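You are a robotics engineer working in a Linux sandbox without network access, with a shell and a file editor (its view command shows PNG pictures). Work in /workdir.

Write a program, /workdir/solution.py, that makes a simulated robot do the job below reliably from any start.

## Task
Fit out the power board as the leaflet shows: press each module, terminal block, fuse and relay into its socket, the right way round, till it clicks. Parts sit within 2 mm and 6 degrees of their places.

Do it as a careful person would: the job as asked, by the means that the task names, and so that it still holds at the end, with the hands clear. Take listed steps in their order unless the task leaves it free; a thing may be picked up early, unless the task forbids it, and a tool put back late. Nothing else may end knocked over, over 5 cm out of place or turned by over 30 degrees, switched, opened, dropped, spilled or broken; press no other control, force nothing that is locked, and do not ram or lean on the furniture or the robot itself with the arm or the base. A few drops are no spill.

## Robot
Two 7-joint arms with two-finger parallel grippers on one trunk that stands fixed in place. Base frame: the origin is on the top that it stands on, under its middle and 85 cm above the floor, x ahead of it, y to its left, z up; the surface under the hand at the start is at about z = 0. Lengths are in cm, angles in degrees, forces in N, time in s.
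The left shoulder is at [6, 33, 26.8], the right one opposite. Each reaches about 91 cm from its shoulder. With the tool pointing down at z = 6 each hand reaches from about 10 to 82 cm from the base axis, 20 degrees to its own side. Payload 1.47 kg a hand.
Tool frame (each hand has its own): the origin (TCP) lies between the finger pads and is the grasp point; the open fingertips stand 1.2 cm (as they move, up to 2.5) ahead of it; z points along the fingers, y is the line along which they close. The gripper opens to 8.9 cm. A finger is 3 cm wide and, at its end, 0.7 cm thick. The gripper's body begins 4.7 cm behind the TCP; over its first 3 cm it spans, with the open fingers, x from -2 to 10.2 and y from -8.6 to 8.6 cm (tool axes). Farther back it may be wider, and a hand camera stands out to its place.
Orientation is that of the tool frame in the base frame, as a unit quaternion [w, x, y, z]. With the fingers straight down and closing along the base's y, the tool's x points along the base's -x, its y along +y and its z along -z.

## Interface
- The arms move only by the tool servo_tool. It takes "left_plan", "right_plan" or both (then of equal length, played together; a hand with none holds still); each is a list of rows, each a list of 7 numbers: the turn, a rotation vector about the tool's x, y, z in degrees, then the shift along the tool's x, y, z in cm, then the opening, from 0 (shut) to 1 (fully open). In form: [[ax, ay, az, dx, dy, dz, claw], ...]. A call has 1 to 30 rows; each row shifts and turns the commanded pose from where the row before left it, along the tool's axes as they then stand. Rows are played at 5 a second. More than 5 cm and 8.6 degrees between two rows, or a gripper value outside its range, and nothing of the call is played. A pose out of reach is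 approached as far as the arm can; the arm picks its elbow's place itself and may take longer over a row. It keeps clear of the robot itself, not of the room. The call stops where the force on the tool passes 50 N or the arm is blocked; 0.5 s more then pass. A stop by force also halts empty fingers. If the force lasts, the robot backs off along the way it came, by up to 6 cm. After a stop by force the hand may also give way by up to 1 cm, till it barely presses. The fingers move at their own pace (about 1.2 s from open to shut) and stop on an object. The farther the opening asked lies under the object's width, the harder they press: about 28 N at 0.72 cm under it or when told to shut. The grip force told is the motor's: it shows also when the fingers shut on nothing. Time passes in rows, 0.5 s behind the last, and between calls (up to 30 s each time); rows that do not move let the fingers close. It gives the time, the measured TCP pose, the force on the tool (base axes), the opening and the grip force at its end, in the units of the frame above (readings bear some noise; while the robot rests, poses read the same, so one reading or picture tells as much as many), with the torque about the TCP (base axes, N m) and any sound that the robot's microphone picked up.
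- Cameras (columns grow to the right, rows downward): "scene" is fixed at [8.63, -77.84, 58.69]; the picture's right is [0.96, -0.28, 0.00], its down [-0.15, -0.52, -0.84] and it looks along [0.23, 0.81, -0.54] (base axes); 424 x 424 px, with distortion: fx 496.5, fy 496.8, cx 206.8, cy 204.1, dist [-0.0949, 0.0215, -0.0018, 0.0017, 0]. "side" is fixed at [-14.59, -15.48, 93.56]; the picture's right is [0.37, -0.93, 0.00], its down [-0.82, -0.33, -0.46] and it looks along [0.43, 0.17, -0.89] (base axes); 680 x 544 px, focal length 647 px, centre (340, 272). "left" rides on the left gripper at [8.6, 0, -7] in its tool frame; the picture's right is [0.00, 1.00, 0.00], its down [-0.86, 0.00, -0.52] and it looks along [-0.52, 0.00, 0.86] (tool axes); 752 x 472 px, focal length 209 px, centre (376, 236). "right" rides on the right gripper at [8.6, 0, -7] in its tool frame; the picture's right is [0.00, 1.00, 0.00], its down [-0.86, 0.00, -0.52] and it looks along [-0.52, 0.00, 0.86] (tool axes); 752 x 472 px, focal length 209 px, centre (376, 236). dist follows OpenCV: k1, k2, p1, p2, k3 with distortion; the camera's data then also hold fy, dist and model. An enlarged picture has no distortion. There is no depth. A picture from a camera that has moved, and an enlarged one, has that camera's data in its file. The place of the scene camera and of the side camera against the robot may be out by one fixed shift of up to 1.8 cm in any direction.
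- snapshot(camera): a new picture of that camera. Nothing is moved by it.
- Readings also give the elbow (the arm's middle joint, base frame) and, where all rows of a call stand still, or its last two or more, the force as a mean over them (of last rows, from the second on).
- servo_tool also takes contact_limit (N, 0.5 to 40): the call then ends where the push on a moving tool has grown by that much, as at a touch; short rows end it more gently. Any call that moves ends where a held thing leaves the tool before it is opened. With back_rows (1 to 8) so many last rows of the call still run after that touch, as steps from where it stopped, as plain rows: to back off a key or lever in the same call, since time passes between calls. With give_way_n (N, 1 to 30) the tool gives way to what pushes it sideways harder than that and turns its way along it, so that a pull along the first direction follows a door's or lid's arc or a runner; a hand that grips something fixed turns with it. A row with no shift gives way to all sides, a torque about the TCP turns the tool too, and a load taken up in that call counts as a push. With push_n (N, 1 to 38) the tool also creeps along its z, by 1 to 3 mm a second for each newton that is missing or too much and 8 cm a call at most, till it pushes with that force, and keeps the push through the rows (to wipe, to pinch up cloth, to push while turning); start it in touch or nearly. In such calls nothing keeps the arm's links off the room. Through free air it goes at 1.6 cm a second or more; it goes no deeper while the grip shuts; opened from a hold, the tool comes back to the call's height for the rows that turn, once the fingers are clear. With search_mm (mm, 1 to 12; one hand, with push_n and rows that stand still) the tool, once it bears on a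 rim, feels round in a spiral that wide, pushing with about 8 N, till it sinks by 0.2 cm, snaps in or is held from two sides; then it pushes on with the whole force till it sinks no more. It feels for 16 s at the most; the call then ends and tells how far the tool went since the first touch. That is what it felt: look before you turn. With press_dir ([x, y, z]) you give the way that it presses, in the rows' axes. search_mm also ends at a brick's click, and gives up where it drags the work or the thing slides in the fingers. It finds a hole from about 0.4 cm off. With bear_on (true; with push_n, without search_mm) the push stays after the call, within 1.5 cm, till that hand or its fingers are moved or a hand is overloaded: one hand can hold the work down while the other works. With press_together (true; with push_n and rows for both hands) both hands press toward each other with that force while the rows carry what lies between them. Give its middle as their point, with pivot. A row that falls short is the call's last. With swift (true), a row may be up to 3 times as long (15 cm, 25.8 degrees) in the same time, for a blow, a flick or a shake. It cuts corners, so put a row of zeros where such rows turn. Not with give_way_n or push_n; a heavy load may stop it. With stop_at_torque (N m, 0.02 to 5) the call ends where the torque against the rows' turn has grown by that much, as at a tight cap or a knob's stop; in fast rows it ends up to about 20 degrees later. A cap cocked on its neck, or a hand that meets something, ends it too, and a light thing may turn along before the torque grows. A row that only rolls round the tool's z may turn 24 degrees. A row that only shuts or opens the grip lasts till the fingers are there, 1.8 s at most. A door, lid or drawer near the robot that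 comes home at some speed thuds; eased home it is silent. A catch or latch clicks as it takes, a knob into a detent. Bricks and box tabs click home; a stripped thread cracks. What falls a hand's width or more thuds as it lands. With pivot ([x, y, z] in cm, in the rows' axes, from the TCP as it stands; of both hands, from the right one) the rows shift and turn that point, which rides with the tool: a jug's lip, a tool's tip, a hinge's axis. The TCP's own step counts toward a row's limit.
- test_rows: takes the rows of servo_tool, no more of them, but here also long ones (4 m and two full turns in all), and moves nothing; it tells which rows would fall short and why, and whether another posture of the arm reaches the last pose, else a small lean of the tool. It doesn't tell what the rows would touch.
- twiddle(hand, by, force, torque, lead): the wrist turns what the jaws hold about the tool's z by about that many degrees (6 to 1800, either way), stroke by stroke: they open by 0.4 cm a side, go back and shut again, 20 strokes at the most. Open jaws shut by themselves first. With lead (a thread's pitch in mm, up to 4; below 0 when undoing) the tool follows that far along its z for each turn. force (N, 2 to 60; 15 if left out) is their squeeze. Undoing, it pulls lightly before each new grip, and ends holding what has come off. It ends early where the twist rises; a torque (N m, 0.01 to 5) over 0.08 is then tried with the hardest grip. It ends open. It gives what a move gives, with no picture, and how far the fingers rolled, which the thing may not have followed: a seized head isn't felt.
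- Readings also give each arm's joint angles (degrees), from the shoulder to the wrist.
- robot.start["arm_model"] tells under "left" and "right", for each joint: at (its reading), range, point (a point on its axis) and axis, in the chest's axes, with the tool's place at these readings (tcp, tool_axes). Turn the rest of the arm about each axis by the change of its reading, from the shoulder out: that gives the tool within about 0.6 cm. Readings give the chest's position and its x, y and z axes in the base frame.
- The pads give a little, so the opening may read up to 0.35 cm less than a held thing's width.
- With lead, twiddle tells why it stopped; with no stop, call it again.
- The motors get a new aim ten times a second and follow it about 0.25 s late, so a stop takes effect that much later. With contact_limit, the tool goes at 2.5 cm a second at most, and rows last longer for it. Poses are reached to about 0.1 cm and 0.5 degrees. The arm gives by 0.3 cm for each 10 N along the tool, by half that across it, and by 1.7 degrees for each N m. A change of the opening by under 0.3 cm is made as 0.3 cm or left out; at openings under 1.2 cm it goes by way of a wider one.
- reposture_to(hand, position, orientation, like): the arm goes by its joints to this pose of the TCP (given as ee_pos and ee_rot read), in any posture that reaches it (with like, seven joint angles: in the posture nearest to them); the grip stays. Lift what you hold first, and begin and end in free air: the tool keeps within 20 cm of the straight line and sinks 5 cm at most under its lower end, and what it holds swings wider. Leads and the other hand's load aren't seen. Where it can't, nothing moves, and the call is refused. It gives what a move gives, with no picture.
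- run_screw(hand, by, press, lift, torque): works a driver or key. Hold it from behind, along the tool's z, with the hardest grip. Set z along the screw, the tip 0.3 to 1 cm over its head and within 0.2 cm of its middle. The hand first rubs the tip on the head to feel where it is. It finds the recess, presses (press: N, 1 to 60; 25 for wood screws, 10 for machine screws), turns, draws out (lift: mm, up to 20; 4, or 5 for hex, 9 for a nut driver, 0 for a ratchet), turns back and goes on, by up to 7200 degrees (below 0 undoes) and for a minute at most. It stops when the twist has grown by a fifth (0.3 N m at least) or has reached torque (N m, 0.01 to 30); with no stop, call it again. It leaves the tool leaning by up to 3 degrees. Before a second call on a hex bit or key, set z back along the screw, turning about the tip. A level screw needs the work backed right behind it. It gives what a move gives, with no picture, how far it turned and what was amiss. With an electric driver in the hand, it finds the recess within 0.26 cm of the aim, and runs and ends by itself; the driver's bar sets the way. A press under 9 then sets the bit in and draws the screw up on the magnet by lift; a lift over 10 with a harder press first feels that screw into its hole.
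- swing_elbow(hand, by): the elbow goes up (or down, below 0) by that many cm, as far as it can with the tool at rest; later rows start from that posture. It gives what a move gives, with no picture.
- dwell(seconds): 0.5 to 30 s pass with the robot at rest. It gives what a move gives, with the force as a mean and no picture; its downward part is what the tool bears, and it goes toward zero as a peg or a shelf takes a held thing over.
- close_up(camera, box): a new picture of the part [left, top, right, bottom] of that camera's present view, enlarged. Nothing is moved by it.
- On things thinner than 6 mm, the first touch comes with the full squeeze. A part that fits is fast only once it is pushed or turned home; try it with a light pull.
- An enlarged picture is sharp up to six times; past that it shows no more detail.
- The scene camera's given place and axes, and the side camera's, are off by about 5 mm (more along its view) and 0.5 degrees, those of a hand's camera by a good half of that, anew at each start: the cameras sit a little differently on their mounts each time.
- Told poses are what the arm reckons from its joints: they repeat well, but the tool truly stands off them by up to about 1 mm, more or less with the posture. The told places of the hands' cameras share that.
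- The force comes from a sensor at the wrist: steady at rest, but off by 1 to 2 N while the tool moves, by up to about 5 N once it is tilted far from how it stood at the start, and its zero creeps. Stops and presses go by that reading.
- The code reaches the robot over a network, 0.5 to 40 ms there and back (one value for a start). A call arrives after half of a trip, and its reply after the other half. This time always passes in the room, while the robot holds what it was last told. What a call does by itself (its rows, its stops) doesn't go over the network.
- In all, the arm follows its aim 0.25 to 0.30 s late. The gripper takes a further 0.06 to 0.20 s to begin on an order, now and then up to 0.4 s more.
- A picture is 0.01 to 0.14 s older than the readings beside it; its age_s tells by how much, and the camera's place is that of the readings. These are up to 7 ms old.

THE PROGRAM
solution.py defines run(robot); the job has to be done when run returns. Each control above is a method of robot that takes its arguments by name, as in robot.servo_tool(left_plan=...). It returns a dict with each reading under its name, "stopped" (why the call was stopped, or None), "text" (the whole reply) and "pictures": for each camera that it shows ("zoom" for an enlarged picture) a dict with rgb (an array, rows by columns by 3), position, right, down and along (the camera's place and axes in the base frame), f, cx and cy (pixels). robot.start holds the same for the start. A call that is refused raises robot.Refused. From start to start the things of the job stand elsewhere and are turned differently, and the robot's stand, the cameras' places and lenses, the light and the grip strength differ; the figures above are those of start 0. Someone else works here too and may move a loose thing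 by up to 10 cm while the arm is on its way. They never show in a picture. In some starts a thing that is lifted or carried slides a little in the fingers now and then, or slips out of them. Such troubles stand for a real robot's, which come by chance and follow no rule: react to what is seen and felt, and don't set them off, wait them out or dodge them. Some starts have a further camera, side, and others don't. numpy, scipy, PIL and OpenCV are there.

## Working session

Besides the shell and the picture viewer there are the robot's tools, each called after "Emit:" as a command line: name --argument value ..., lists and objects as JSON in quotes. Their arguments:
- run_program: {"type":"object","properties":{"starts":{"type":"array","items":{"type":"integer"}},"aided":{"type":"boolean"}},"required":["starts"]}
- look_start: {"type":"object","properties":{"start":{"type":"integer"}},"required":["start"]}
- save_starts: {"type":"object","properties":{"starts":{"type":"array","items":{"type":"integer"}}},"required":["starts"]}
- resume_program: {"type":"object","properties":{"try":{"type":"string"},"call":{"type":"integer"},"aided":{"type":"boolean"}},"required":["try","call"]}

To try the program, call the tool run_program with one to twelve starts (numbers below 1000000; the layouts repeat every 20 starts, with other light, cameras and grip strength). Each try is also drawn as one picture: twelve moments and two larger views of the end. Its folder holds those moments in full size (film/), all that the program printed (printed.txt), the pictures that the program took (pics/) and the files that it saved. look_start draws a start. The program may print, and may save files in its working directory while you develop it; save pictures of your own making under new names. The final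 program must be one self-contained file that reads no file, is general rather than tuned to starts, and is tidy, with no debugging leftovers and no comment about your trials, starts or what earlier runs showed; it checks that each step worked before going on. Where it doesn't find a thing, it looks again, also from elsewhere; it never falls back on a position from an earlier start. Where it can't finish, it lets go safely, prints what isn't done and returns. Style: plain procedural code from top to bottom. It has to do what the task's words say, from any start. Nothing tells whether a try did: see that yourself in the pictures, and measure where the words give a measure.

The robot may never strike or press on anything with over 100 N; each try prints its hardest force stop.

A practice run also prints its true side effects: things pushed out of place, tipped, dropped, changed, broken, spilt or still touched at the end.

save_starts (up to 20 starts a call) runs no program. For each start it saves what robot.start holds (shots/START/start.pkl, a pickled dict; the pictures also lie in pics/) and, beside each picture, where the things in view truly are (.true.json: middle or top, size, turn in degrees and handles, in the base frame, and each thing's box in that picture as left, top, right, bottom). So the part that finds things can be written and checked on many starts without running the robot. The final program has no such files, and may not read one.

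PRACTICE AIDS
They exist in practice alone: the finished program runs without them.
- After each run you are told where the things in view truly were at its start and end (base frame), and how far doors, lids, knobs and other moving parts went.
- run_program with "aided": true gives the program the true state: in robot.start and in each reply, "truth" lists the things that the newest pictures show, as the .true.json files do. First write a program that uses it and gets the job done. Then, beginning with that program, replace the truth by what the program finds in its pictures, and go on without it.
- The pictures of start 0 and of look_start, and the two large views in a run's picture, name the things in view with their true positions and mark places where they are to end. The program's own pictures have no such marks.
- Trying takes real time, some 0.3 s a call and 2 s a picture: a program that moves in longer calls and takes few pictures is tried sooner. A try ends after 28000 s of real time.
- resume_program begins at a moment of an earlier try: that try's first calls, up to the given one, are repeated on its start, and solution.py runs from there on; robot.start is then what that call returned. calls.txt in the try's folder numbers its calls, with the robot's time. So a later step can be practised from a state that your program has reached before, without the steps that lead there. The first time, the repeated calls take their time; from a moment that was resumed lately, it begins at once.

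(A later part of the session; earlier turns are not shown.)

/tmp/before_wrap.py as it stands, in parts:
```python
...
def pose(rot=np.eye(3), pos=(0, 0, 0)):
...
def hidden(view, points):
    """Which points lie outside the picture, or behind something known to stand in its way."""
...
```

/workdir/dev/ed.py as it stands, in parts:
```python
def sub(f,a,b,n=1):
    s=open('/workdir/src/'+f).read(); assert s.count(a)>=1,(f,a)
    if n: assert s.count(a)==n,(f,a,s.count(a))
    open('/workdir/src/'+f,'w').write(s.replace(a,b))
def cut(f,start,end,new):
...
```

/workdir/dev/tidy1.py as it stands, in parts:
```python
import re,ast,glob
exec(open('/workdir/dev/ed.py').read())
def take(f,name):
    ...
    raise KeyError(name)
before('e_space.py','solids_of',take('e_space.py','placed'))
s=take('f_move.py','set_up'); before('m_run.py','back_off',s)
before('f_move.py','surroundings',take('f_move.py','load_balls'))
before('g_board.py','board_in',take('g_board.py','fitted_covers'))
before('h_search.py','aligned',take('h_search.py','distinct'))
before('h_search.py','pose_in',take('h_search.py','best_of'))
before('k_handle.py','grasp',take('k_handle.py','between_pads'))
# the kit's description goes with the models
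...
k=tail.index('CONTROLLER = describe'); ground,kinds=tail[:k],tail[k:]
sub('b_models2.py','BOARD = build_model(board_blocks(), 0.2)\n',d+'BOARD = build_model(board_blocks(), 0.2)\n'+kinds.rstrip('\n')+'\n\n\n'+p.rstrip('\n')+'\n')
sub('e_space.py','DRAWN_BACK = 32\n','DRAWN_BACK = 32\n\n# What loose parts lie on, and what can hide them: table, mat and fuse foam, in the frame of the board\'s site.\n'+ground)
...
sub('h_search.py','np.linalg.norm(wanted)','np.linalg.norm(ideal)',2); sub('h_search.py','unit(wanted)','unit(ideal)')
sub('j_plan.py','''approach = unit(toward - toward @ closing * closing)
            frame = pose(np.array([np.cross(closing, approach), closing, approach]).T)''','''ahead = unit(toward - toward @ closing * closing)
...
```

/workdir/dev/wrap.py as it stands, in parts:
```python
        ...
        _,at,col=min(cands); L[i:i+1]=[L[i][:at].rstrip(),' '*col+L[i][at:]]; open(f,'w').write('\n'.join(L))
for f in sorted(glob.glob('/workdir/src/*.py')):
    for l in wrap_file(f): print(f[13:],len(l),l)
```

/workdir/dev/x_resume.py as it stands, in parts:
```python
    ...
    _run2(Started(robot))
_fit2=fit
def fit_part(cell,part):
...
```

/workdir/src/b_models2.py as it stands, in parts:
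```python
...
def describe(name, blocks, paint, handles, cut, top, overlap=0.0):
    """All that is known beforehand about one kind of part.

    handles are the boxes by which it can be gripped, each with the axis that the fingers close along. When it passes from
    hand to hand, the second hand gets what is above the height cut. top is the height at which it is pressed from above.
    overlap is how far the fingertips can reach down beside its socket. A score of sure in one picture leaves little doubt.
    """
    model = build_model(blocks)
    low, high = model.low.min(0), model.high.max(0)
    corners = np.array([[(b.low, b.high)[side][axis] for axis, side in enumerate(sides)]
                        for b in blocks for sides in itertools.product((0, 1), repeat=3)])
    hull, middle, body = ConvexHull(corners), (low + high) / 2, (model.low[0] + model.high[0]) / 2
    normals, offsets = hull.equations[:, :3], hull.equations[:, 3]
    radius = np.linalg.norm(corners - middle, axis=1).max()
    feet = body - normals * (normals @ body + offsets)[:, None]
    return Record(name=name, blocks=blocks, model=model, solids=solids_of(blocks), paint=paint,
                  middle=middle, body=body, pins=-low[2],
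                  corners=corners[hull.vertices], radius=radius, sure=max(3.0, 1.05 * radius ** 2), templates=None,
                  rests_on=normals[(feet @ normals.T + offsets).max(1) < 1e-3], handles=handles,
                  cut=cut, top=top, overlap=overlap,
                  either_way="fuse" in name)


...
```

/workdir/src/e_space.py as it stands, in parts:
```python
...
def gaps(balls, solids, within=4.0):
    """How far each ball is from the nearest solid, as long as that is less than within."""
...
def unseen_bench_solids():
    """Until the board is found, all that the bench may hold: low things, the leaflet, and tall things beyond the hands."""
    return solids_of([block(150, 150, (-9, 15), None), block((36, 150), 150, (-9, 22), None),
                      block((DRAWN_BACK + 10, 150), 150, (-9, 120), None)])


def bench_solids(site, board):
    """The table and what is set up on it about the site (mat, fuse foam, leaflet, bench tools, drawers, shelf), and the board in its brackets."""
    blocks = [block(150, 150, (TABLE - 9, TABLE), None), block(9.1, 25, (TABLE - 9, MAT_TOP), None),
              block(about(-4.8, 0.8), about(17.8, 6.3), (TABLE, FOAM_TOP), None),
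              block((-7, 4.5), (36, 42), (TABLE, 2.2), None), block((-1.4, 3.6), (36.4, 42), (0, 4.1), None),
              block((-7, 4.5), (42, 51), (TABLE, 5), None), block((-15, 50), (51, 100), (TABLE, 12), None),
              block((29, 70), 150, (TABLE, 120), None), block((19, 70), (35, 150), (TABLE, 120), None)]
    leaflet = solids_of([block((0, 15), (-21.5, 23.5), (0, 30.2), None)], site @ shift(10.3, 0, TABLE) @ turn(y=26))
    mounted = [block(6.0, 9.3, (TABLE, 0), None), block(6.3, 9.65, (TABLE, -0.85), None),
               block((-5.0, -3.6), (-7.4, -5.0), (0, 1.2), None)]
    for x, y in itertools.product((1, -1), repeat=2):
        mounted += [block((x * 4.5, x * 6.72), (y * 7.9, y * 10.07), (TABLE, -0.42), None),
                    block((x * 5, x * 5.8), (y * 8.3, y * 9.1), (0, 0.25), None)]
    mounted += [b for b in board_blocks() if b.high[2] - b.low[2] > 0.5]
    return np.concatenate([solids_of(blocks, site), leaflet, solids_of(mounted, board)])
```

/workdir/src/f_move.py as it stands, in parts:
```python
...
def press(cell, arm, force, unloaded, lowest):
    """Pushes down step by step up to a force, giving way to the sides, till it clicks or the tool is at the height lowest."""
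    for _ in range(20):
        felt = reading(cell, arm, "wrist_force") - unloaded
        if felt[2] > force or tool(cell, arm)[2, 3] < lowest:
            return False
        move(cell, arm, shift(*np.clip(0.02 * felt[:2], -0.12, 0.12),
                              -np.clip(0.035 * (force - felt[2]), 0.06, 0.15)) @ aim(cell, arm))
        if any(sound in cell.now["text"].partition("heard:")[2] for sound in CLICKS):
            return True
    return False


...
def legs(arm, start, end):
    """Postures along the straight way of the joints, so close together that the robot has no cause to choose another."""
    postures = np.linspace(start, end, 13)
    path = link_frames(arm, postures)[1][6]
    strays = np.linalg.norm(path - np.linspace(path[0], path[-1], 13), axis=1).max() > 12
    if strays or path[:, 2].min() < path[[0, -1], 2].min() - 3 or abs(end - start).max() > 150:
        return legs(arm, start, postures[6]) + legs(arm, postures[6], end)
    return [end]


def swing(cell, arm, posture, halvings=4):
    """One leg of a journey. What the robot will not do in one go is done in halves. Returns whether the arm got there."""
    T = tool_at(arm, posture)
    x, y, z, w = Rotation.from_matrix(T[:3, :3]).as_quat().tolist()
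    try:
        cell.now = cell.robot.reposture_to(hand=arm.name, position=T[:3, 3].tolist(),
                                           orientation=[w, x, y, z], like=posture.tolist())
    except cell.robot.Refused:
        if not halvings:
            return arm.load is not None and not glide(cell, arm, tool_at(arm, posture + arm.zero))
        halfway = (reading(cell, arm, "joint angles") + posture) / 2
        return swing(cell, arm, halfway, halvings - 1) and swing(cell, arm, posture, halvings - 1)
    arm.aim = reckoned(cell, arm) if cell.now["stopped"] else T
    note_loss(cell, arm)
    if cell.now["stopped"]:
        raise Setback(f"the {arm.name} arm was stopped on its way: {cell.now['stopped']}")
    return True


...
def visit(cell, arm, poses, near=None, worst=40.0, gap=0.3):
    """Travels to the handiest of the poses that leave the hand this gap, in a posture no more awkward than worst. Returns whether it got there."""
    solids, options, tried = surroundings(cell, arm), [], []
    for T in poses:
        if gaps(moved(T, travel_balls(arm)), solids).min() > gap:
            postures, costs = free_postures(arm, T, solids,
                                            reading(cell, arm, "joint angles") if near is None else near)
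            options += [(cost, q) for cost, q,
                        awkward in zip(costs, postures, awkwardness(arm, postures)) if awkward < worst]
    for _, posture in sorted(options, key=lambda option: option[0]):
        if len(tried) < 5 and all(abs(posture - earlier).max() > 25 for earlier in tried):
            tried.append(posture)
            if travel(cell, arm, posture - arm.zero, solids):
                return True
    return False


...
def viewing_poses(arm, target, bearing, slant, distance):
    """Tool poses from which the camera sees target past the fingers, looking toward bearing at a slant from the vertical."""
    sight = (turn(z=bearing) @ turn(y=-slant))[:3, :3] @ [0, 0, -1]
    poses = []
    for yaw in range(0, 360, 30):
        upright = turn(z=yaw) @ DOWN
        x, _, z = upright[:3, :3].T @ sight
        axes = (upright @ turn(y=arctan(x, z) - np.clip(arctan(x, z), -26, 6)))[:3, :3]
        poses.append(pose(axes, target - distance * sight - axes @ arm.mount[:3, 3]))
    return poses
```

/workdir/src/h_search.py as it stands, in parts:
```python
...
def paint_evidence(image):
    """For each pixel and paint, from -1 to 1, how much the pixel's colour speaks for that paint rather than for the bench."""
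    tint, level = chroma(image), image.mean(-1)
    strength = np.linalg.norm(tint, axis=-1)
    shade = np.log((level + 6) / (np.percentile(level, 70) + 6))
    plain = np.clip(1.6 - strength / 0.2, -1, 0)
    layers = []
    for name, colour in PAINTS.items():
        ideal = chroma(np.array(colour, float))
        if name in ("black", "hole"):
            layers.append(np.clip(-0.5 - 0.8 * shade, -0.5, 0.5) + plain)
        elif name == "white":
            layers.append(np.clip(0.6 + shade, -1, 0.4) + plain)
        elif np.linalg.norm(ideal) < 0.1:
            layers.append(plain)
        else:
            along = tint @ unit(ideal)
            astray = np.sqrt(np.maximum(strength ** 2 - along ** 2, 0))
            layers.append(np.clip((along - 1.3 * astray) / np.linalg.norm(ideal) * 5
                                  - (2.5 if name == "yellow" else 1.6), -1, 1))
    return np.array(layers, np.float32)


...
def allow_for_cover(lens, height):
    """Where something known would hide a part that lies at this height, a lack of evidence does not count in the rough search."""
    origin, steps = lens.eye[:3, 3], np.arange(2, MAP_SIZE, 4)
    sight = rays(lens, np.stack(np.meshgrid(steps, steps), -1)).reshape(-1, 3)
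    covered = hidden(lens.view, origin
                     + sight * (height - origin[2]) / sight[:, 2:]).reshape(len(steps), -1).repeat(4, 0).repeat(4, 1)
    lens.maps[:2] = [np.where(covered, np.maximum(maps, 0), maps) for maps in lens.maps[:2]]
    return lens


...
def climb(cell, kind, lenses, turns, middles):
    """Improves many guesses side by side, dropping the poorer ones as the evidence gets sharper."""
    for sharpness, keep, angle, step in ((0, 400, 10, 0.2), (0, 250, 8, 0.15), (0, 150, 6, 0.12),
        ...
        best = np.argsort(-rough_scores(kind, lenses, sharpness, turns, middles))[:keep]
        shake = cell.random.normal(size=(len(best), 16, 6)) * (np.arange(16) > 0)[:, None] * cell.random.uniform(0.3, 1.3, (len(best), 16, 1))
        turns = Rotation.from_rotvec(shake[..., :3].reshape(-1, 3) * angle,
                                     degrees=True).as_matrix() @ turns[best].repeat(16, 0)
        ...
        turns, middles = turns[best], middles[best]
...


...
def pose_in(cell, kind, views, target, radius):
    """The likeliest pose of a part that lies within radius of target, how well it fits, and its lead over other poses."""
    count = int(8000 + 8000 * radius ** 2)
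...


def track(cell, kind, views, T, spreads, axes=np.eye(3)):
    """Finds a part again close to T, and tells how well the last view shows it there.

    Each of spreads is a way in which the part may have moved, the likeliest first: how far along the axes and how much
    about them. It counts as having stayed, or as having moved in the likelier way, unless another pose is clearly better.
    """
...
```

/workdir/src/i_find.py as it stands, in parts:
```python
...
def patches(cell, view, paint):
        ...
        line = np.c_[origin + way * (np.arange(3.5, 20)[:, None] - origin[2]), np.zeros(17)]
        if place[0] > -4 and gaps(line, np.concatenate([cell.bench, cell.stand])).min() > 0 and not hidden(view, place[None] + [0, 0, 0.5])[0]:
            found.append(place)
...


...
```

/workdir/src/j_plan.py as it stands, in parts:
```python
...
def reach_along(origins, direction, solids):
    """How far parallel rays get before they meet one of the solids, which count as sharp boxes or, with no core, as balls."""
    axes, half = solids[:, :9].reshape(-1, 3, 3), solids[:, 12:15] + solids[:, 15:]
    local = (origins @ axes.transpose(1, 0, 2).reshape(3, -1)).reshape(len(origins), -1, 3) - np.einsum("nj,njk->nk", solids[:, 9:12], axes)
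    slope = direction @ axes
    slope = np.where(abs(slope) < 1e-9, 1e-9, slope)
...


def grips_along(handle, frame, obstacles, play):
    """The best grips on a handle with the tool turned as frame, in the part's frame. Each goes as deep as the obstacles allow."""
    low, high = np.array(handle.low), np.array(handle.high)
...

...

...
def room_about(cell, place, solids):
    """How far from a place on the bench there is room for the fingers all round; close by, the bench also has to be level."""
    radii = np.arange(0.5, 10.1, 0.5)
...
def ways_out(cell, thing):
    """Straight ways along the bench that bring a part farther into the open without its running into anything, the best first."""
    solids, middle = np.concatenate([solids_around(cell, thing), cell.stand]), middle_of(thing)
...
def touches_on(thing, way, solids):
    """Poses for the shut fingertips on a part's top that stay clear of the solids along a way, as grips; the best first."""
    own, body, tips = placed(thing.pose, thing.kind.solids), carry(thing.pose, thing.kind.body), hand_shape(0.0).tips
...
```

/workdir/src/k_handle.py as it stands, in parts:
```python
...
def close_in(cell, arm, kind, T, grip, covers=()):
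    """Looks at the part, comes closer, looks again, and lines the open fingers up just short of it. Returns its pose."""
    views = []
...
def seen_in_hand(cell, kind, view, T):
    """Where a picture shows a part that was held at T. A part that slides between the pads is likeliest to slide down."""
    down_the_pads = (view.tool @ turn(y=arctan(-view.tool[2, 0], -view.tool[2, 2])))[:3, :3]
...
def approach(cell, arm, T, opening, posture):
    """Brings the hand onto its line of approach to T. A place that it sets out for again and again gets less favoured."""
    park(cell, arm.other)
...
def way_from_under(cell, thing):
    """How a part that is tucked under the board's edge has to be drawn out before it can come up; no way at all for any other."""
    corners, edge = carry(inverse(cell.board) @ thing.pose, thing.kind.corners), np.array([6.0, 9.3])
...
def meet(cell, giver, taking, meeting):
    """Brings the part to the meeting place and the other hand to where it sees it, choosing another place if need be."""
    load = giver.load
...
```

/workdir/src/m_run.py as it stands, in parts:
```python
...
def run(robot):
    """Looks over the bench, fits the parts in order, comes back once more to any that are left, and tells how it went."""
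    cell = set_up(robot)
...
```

```bash
cd /workdir && sed -i 's/^_fit2=fit$/_fit2=fit_part/' dev/x_resume.py && python3 - <<'E'
import glob,re,textwrap
exec(open('/workdir/dev/ed.py').read())
for f in glob.glob('/workdir/src/*.py'):
    s=open(f).read().replace('# '+'-'*64+' ','# '+'-'*40+' '); open(f,'w').write(s)
def D(f,start,new):
    s=open('/workdir/src/'+f).read(); i=s.index('"""'+start); j=s.index('"""',i+3)
    paras=new.split('\n\n'); out=paras[0]; assert len(out)+10<=120 or len(paras)>1 and len(out)+7<=120,out
    for p in paras[1:]: out+='\n\n'+textwrap.fill(p,118,initial_indent='    ',subsequent_indent='    ')
    if len(paras)>1: out+='\n    '
    open('/workdir/src/'+f,'w').write(s[:i+3]+out+s[j:])
D('b_models2.py','All that is known beforehand','All that is known beforehand about one kind of part.\n\nhandles are the boxes by which it can be gripped, each with the axis that the fingers close along. When it passes from hand to hand, the second hand gets what is above the height cut. top is the height at which it is pressed from above. overlap is how far the fingertips can reach down beside its socket. A score of sure in one picture leaves little doubt.')
D('e_space.py','Until the board is found','Until the board is found, all that the bench may hold: low things, the leaflet, and tall things behind.')
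D('e_space.py','The table and what is set up','All that is fixed on the bench.\n\nThe table, mat, fuse foam, bench tools, drawers, shelf and leaflet are set up about the site. The board with its brackets and sockets may have been moved from there.')
D('f_move.py','Pushes down step by step','Pushes down step by step, giving way to the sides, up to a force or down to the height lowest.\n\nReturns whether it clicked.')
D('f_move.py','Postures along the straight way','Postures along the straight way of the joints, so close together that the robot takes no other way.')
D('f_move.py','One leg of a journey','One leg of a journey, in halves where the robot will not do it in one go. Returns whether it got there.')
D('f_move.py','Travels to the handiest','Travels to the handiest of the poses, and returns whether it got there.\n\nThe hand has to be clear by gap there, and the posture no more awkward than worst.')
D('f_move.py','Tool poses from which the camera','Tool poses from which the camera sees target past the fingers, toward bearing at a slant from the vertical.')
D('h_search.py','For each pixel and paint','For each pixel and paint, from -1 to 1, how much the colour speaks for that paint rather than the bench.')
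D('h_search.py','Where something known would hide','Where something known would hide a part at this height, a lack of evidence does not count against it.')
D('h_search.py','The likeliest pose of a part','The likeliest pose of a part within radius of target, how well it fits, and its lead over other poses.')
D('h_search.py','Finds a part again close','Finds a part again close to T, and tells how well the last view shows it there.\n\nEach of spreads is a way in which the part may have moved, the likeliest first: how far along the axes and how much about them. It counts as having stayed, or as having moved in the likelier way, unless another pose is clearly better.')
D('j_plan.py','How far parallel rays','How far parallel rays get among the solids, which count as sharp boxes or, with no core, as balls.')
D('j_plan.py','The best grips on a handle',"The best grips on a handle with the tool turned as frame, each as deep as the obstacles allow.")
D('j_plan.py','How far from a place','How far from a place there is room for the fingers all round; close by, the bench also has to be level.')
D('j_plan.py','Straight ways along the bench','Straight and free ways along the bench that bring a part farther into the open, the best first.')
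D('j_plan.py','Poses for the shut fingertips',"Poses for the shut fingertips on a part's top that stay clear of the solids along a way, the best first.")
D('k_handle.py','Looks at the part, comes closer','Looks at the part from two distances and lines the open fingers up just short of it. Returns its pose.')
D('k_handle.py','Where a picture shows a part that was held','Where a picture shows a part that was held at T. If it slides between the pads, it is likeliest to go down.')
D('k_handle.py','Brings the hand onto its line','Brings the hand onto its line of approach to T. Each time it sets out for a place, that gets less favoured.')
D('k_handle.py','How a part that is tucked',"How a part that is tucked under the board's edge has to be drawn out before it can come up; else zero.")
D('k_handle.py','Brings the part to the meeting','Brings the part to the meeting place, or to another if need be, and the other hand to where it sees it.')
D('m_run.py','Looks over the bench, fits','Looks over the bench, fits the parts in order, comes back to any that are left, and tells how it went.')
sub('h_search.py',"shake = cell.random.normal(size=(len(best), 16, 6)) * (np.arange(16) > 0)[:, None] * cell.random.uniform(0.3, 1.3, (len(best), 16, 1))",
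"shake = cell.random.normal(size=(len(best), 16, 6)) * (np.arange(16) > 0)[:, None]\n        shake *= cell.random.uniform(0.3, 1.3, (len(best), 16, 1))")
sub('i_find.py',"""        if place[0] > -4 and gaps(line, np.concatenate([cell.bench, cell.stand])).min() > 0 and not hidden(view, place[None] + [0, 0, 0.5])[0]:""",
"""        in_plain_sight = gaps(line, np.concatenate([cell.bench, cell.stand])).min() > 0
        if place[0] > -4 and in_plain_sight and not hidden(view, place[None] + [0, 0, 0.5])[0]:""")
sub('j_plan.py',""".reshape(len(origins), -1, 3) - np.einsum("nj,njk->nk", solids[:, 9:12], axes)""",""".reshape(len(origins), -1, 3)
    local -= np.einsum("nj,njk->nk", solids[:, 9:12], axes)""")
E
./mk.sh | grep -v "unused local"; awk 'length>120' solution.py; diff /tmp/before_wrap.py solution.py | grep '^>' | cut -c3- | head -330
```

```text
2343 solution.py
imports
undefined: set() unused: {'edge_colour', 'fuse_blocks', 'terminal_blocks', 'inner'}
# ---------------------------------------- poses
# ---------------------------------------- what the kit looks like
PAINTS = {"bench": (120, 120, 120), "black": (30, 30, 30), "hole": (5, 5, 5),
          "white": (220, 220, 220), "metal": (150, 150, 150),
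          "print": (90, 90, 90), "gold": (124, 86, 30), "yellow": (170, 115, 12),
          "red": (175, 22, 14), "blue": (28, 55, 126),
    blocks = [block(5.89, 9.19, (-0.16, 0), "pcb green"),
              block(about(-0.6, 0.3), about(-3.4, 0.39), (0, 0.12), "black")]
        blocks += [block(about(0.254 * (k - (count - 1) / 2), 0.032), about(y, 0.032), (-0.6, 0), "gold")
                   for k in range(count)]
            block((-1.393, -1.39), 1.215, (0.19, 0.67), "white"),
            block((-0.35, 0.65), 1.05, (2.49, 2.492), "print", edges=False),
    handles are the boxes by which it can be gripped, each with the axis that the fingers close along. When it passes
    from hand to hand, the second hand gets what is above the height cut. top is the height at which it is pressed
    from above. overlap is how far the fingertips can reach down beside its socket. A score of sure in one picture
    leaves little doubt.
    return Record(name=name, blocks=blocks, model=model, solids=solids_of(blocks), paint=paint,
                  middle=middle, body=body, pins=-low[2],
                  rests_on=normals[(feet @ normals.T + offsets).max(1) < 1e-3], handles=handles,
                  cut=cut, top=top, overlap=overlap,
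                      [(1, block(1.9, 0.905, (0, 0.41), None)), (0, block((-2.07, 2.15), 0.9, (0.25, 0.45), None))],
                      -0.1, 0.525, 0.18)
                             [(axis, terminal_blocks(poles)[0]) for axis in (0, 1)], 0.6, 1.21)
             for poles, size in ((4, "large"), (2, "small"))}
                          [(0, block(0.25, 0.93, (0, 1.235), None)), (1, block(0.22, 0.93, (0, 1.235), None))], 0.78,
                          1.235) for colour in FUSE_SEATS}
    places = [(CONTROLLER, CONTROLLER_SEAT), (DRIVER, DRIVER_SEAT)] + [(TERMINALS[poles], TERMINAL_SEATS[poles])
                                                                       for poles in TERMINALS]
# ---------------------------------------- fitting a model's edges to pictures
                    slopes[:, k] = ((project(view, carry(near, line.point))[0] - line.pixel)
                                    * line.normal).sum(1) / 1e-3
    x, support = fit_edges([(model, view, lambda x: nudged(T, x, frame)) for view in views],
                           np.zeros(6), spread, windows, prior)
# ---------------------------------------- the arms' geometry
        side = swivel[:, None] * across + way * np.sqrt(np.maximum(1 - swivel ** 2,
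                                                                   0))[:, None] * np.cross(line, across)
            found.append(np.stack([arctan(sign * A[:, 1, 2], sign * A[:, 0, 2]),
                                   sign * arctan(np.hypot(A[:, 0, 2], A[:, 1, 2]), A[:, 2, 2]),
                                   arctan(sign * A[:, 2, 1], -sign * A[:, 2, 0]), elbow,
                                   arctan(-B[:, 0, 1], B[:, 1, 1]),
# ---------------------------------------- what must not be bumped
GROUND = build_model([block(150, 150, (-9, TABLE), "bench", edges=False),
                      block(9.1, 25, (-9, MAT_TOP), "bench", edges=False),
COVER = build_model([block(9.0, 24.9, (-9, MAT_TOP - 0.15), "bench"),
                     block(about(-4.8, 0.75), about(17.8, 6.25), (-9, FOAM_TOP - 0.05), "bench")], 9)
        return np.sqrt(x * x + y * y + z * z) + np.minimum(np.maximum(np.maximum(out[..., 0], out[..., 1]),
                                                                      out[..., 2]), 0) - some[:, 15]
    blocks = [block(2.7, 5.2, (-8, -4.4), "white", 1.0), block(3.6, 5.3, (-15, -7), "white", 1.5),
              block((-5.3, -3), 1.8, (-15, -8.3), "black")]
    (0, 0, 0, -22, 5), (0, 0, 0, -16, 5), (0, 0, 0, -10, 5), (0, 0, 0, -5, 5.5), (0, 0, 0, 0, 6),
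                       (1, 0, 6.5, 0, 6), (1, 0, 5, 8, 5.5),
    (1, 0, 1, 15, 5), (2, -4, 0, -9, 5), (2, 0, 3, 0, 5.5), (3, 0, -4, 0, 5.5),
                       (3, -4, -3, 6, 5), (3, -7.75, 0, 12, 4.5),
    (3, -7.75, 0, 19, 4.5), (4, 0, -3, -9, 4.5), (4, 0, -6, -4, 4.3), (4, 0, -6, 0, 4.3),
                       (5, 0, 1.5, 0, 4.3), (5, -4, 0, 0, 4.5),
    (5, -7.6, 0, 1, 4.5), (5, -7.6, 0, 6, 4.3), (6, 0, 2, -11.5, 4), (6, 0, -2, -11.5, 4),
                       (6, 0, 2.7, -6.5, 3), (6, 0, -2.7, -6.5, 3),
    return Record(solids=solids_of(fingers + rest), body=balls_of(rest, 1.6), coarse=balls_of(fingers + rest, 4.4),
                  tips=balls_of(fingers, 0.55),
    about_shoulder = [(x, 0, 6.15, 7.25) for x in (-1.75, 0, 1.75)] + [(x, 0, z, 6.5)
                                                                       for x in (-1, 1) for z in (11, 14, 17, 20)]
    return as_solids(np.concatenate([[(0, 0, 4.1, 5.6)]]
                                    + [np.add(about_shoulder, [*arm.shoulder[:2], 0, 0]) for arm in arms]))
    """Until the board is found, all that the bench may hold: low things, the leaflet, and tall things behind."""
    """All that is fixed on the bench.

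    The table, mat, fuse foam, bench tools, drawers, shelf and leaflet are set up about the site. The board with its
    brackets and sockets may have been moved from there.
    """
    mounted = [block(6.0, 9.3, (TABLE, 0), None), block(6.3, 9.65, (TABLE, -0.85), None),
               block((-5.0, -3.6), (-7.4, -5.0), (0, 1.2), None)]
        mounted += [block((x * 4.5, x * 6.72), (y * 7.9, y * 10.07), (TABLE, -0.42), None),
                    block((x * 5, x * 5.8), (y * 8.3, y * 9.1), (0, 0.25), None)]
# ---------------------------------------- moving
    rows = [[*twist / count, *way / count @ (start @ turn(*twist * k / count))[:3, :3], arm.asked / WIDEST]
            for k in range(count)]
    """Pushes down step by step, giving way to the sides, up to a force or down to the height lowest.

    Returns whether it clicked.
    """
        move(cell, arm, shift(*np.clip(0.02 * felt[:2], -0.12, 0.12),
                              -np.clip(0.035 * (force - felt[2]), 0.06, 0.15)) @ aim(cell, arm))
    return np.concatenate([cell.bench] + [placed(cell.board @ part.seat, part.kind.solids)
                                          for part in cell.parts if part.fitted])
            + 0.2 * np.maximum(0, 60 - postures[:, 3])
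            + np.maximum(0, postures[:, 3] - 138) * np.where(postures[:, 5] < 20, 0.5, 0.2))
            links.append(next((branch for branch in nearest
                               if way_gap(arm, branch[-1], via, solids, ceiling + attempt / 8) > needed), None))
    """Postures along the straight way of the joints, so close together that the robot takes no other way."""
    """One leg of a journey, in halves where the robot will not do it in one go. Returns whether it got there."""
        cell.now = cell.robot.reposture_to(hand=arm.name, position=T[:3, 3].tolist(),
                                           orientation=[w, x, y, z], like=posture.tolist())
    return route is not None and all(swing(cell, arm, leg) for via in route
                                     for leg in legs(arm, reading(cell, arm, "joint angles"), via))
    """Travels to the handiest of the poses, and returns whether it got there.

    The hand has to be clear by gap there, and the posture no more awkward than worst.
    """
            postures, costs = free_postures(arm, T, solids,
                                            reading(cell, arm, "joint angles") if near is None else near)
            options += [(cost, q) for cost, q,
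                        awkward in zip(costs, postures, awkwardness(arm, postures)) if awkward < worst]
# ---------------------------------------- looking
    pixel, depth = project(Record(eye=tool(cell, arm) @ arm.mount, f=wide["f"], centre=size / 2),
                           np.asarray(target, float))
    picture = cell.robot.close_up(camera=arm.name,
                                  box=[*map(float, pixel - reach), *map(float, pixel + reach)])["pictures"]["zoom"]
                  tool=T, joints=joints, eye=T @ arm.mount, f=picture["f"],
                  centre=np.array([picture["cx"], picture["cy"]]) - 0.5,
    """Tool poses from which the camera sees target past the fingers, toward bearing at a slant from the vertical."""
# ---------------------------------------- finding the board, and how each camera sits on its hand
    grid = np.stack([*np.meshgrid(*[np.arange(-reach, reach + 1) / scale] * 2, indexing="ij"),
                     np.full((2 * reach + 1,) * 2, 5.0)], -1)
    box = first_hit(BOARD, grid.reshape(-1, 3),
                    np.broadcast_to([0, 0, -1.0], (grid.size // 3, 3)))[0].reshape(grid.shape[:2])
                return place_board(cell, fit_pose(BOARD, level, [view], (0.5, 0.5, 0, 0, 0, 2),
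                                                  (0.5, 0.3, 0.2, 0.1, 0.05))[0], cell.site)
        fits.append(fit_pose(BOARD, shift(x, y) @ guess, [view], (1, 1, 1, 2, 2, 2),
                             (0.8, 0.6, 0.5, 0.4, 0.3, 0.2, 0.12, 0.06, 0.03)))
    for yaw, sideways, forward, elbow in ((0, 0, 0, 0), (0, 0, 32, 0), (0, 28, -18, -40),
                                          (90, 0, 30, 40), (90, 0, -25, 0),
            axes = turn(z=arm.side * (yaw + aside)) @ DOWN @ turn(x=arm.side * sideways
                                                                  * share) @ turn(y=forward * share)
            if visit(cell, arm, [shift(*middle) @ axes @ shift(*-arm.mount[:3, 3] - [-4, 0, back])
                                 for back in (22, 25)], near, 8, 1.0):
                found.append(((pixels - project(view, carry(shown, corners))[0])
                              * depth[:, None] / view.f / 0.025).ravel())
# ---------------------------------------- working out a part's pose from pictures
    """For each pixel and paint, from -1 to 1, how much the colour speaks for that paint rather than the bench."""
            layers.append(np.clip((along - 1.3 * astray) / np.linalg.norm(ideal) * 5
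                                  - (2.5 if name == "yellow" else 1.6), -1, 1))
    lens.image = cv2.resize(sample(view.image, project(view, points)[0]), (MAP_SIZE, MAP_SIZE),
                            interpolation=cv2.INTER_AREA)
    """Where something known would hide a part at this height, a lack of evidence does not count against it."""
    covered = hidden(lens.view, origin
                     + sight * (height - origin[2]) / sight[:, 2:]).reshape(len(steps), -1).repeat(4, 0).repeat(4, 1)
    rows = [np.c_[point, along, inner, length],
            np.c_[eye + sight[met] * reach[met, None], 0 * sight[met], kind.model.paint[box[met]], area]]
    column, row = (np.clip(np.float32(lens.f) * q[..., k] / q[..., 2] + (MAP_SIZE / 2 + 0.5), 0,
                           MAP_SIZE - 1).astype(np.int32) for k in (0, 1))
    for sharpness, keep, angle, step in ((0, 400, 10, 0.2), (0, 250, 8, 0.15), (0, 150, 6, 0.12),
                                         (1, 100, 5, 0.09), (1, 60, 4, 0.07),
        shake = cell.random.normal(size=(len(best), 16, 6)) * (np.arange(16) > 0)[:, None]
        shake *= cell.random.uniform(0.3, 1.3, (len(best), 16, 1))
        turns = Rotation.from_rotvec(shake[..., :3].reshape(-1, 3) * angle,
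                                     degrees=True).as_matrix() @ turns[best].repeat(16, 0)
    rivals = distinct(kind, climb(cell, kind, lenses, rivals[:, :3, :3],
                                  rivals[:, :3, :3] @ kind.middle + rivals[:, :3, 3]), 5)
    return Record(kind=kind, pose=best, score=score, lead=score - second,
                  merit=min(by_edges, score) / max(length, 4 * len(views)))
    """The likeliest pose of a part within radius of target, how well it fits, and its lead over other poses."""
    Each of spreads is a way in which the part may have moved, the likeliest first: how far along the axes and how
    much about them. It counts as having stayed, or as having moved in the likelier way, unless another pose is
    clearly better.
        found = nudged(T, fit_edges(terms, x, np.minimum(spreads.max(0), [0.03] * 3 + [1] * 3),
                                    (0.06, 0.04, 0.03, 0.015))[0], frame)
# ---------------------------------------- finding the parts
    for model, T in [(BOARD, cell.board)] + [(part.kind.model, cell.board @ part.seat)
                                             for part in cell.parts if part.fitted]:
    ring = [np.array([[1, 0, 3.2 * scale * np.cos(a)], [0, 1, 3.2 * scale * np.sin(a)]])
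            for a in np.arange(12) * np.pi / 6]
    around = np.sort([cv2.warpAffine(cv2.blur(level, (5, 5)), way, level.shape[::-1], borderMode=cv2.BORDER_REPLICATE)
                      for way in ring], axis=0)
        in_plain_sight = gaps(line, np.concatenate([cell.bench, cell.stand])).min() > 0
        if place[0] > -4 and in_plain_sight and not hidden(view, place[None] + [0, 0, 0.5])[0]:
    if not visit(cell, arm,
                 [shift(x, y, 35) @ upright @ shift(*-arm.mount[:3, 3]) for x in (13 + yaw / 20, 16, 19, 23)], worst=8):
        room = [np.linalg.norm((middle_of(thing) - middle_of(other))[:2])
                - 0.7 * max(thing.kind.radius, other.kind.radius) for other in cell.loose]
            costs = [effort(arm, postures_for(arm, T), reading(cell, arm, "joint angles")).min(initial=99)
                     for T in poses]
            best = max((pose_in(cell, kind, views, target, 0.9)
                        for kind in KINDS if kind.paint == thing.kind.paint and wanted(cell, kind)),
            if not (doubtful and strip in [None] + plan[:4]) and all(np.linalg.norm(middle_of(thing) - place) > 1.5
                                                                     for place in tried):
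# ---------------------------------------- choosing grips
    """How far parallel rays get among the solids, which count as sharp boxes or, with no core, as balls."""
    local = (origins @ axes.transpose(1, 0, 2).reshape(3, -1)).reshape(len(origins), -1, 3)
    local -= np.einsum("nj,njk->nk", solids[:, 9:12], axes)
    """The best grips on a handle with the tool turned as frame, each as deep as the obstacles allow."""
    limit = np.minimum(room(np.linspace(0.05, play + 0.82, 6), 32),
                       room(np.linspace(play + 1, play + 1.5, 3), 20) + 0.55)
    return [Record(pose=frame @ shift(xs[k], 0, tips[k] - fingertip(width)), width=width,
                   opening=max(width + 2 * play, 1.3),
        likely = sorted((other for other in cell.loose if other.kind.paint == paint),
                        key=lambda other: -rank(cell, other))
        others += [other for other in likely[:count] if other is not thing
                   and rank(cell, other) > 0.7 * other.kind.sure]
    return np.concatenate([fixed_solids(cell)] + [placed(other.pose, other.kind.solids)
                                                  for other in others_than(cell, thing)])
    return placed(inverse(thing.pose),
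                  close_to(middle_of(thing), np.concatenate([solids_around(cell, thing), cell.berth])))
    return min(cost_at(cell, arm, seat @ grip.pose, grip.opening, fixed_solids(cell))[0]
               for seat in seats_of(cell, part))
    return sum(np.linalg.norm(T[:3, 3] - where[:3, 3]) < 0.7 and abs((T * where)[:3, 1:3].sum(0)).min() > 0.97
               for _, where in cell.failed)
    options = pickups(cell, thing,
                      sorted([grip for grip in grips if grip.firmness > 0.25], key=lambda grip: -grip.firmness), 16)
    return [grip for grip in grips if grip.firmness > max(0.4, grips[0].firmness - 0.2)
            and abs(grip.pose[:2, 3]).max() < 0.1
        blocks.append(block(half + margin, (side * grip.width / 2, side * (grip.opening / 2 + thick + margin)),
                            (tip - 9, tip - back), None))
    if min(gaps(moved(grips[k].pose, shapes[k].body), placed(grips[1 - k].pose, shapes[1 - k].solids)).min()
           for k in (0, 1)) < 0.4:
        T = shift(*place) @ turn(z=cell.random.uniform(-50, 50)) @ turn(*cell.random.uniform(-1, 1, 2)
                                                                        * (30, 45)) @ level
            costs = [awkwardness(arm, postures_for(arm, T @ grip.pose @ shift(z=-3))).min(initial=99)
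                     for arm, grip in zip(arms, grips)]
            option.cost += cost_of_fitting(cell, option.arm.other, part,
                                           taking) - 15 * taking.firmness + 0.08 * max(0, spread - 100)
        option.meeting = option.cost < np.inf and len(planned) < 4 and plan_meeting(cell, option.arm,
                                                                                    option.grip, option.taking)
    """How far from a place there is room for the fingers all round; close by, the bench also has to be level."""
    funnel = np.array([[(r * np.cos(a), r * np.sin(a), max(0.3, r - 4.7), 0) for a in np.arange(24) * np.pi / 12]
                       for r in radii]) + [*place, 0]
    for place in places[(places[:, 0] > 17) & ~on_board(cell, places, 2)
                        & (np.linalg.norm((places - near)[:, :2], axis=1) > 4)]:
                grips += [Record(**{**vars(grip), "pose": inverse(thing.pose) @ level @ grip.pose @ turn(z=flip),
                                    "firmness": firmness})
    """Straight and free ways along the bench that bring a part farther into the open, the best first."""
    """Poses for the shut fingertips on a part's top that stay clear of the solids along a way, the best first."""
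            if all(gaps(moved(T, tips) + step, solids, 0.5).min() > 0.12
                   for step in steps) and gaps(moved(T, tips), own).min() > -0.15:
                grips.append(Record(pose=inverse(thing.pose) @ T, width=0, opening=0,
                                    firmness=firmness[k] - 0.1 * (1 + T[2, 2])))
        for option in pickups(cell, thing,
                              touches_on(thing, way, np.concatenate([solids, cell.stand, cell.berth])), 16):
# ---------------------------------------- picking up, putting down and passing from hand to hand
    """Looks at the part from two distances and lines the open fingers up just short of it. Returns its pose."""
    if abs(set_fingers(cell, arm, grip.width - 0.75 if grip.width > 1.2 and grip.firmness < 0.6 else 0)
           - grip.width) > 0.25:
    """Where a picture shows a part that was held at T. If it slides between the pads, it is likeliest to go down."""
    """Brings the hand onto its line of approach to T. Each time it sets out for a place, that gets less favoured."""
    """How a part that is tucked under the board's edge has to be drawn out before it can come up; else zero."""
    T, merit = track(cell, kind, [view_of(cell, arm, kind, thing.pose, board_covers(cell))],
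                     thing.pose, [(0.2, 0.2, 0.02, 0, 0, 0)])
    for place in [place for place in free_spots(cell, T[:3, 3])
                  if all(np.linalg.norm(place - other) > 12 for other in keep_from)]:
            lowest = min(carry(lying, load.kind.corners)[:, 2].min(),
                         moved(turn(z=yaw) @ axes, hand_shape(round(arm.opening, 1)).tips)[:, 2].min())
    scores = [exact_score(kind, lens, fit_pose(kind.model, T @ turn(z=yaw), [view],
                                               (0.05, 0.05, 0.05, 1, 1, 1), (0.06, 0.03))[0])[0]
    """Brings the part to the meeting place, or to another if need be, and the other hand to where it sees it."""
    squared, _ = fit_pose(kind.model, held(cell, giver), [first, second],
                          (0.03, 0.03, 0.03, 2, 2, 2), (0.08, 0.05, 0.03, 0.015))
# ---------------------------------------- putting a part in
    view.blockers += fitted_covers(cell, cell.board) + [(part.kind.model,
                                                         held(cell, arm) if arm.load else cell.board @ part.seat)]
    board, support = fit_pose(BOARD, cell.board, [view], (0.1, 0.1, 0.05, 0.05, 0.05, 0.3),
                              (0.25, 0.15, 0.1, 0.06, 0.03), cell.board @ part.seat)
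    homes = [T for T in homes if gaps(moved(T, hand_shape(0.0).tips), solids).min() > -0.05
             and cost_at(cell, arm, T, 0, solids)[0] < np.inf]
# ---------------------------------------- the job
    cell = Record(robot=robot, now=robot.start, arms=[], site=None, board=None,
                  board_lost=True, bench=unseen_bench_solids(),
    plan = None if stuck else plan_direct(cell, part, thing) or plan_handover(cell, part,
                                                                              thing, 0.1 if part.shifted else 0.2)
    """Looks over the bench, fits the parts in order, comes back to any that are left, and tells how it went."""
```

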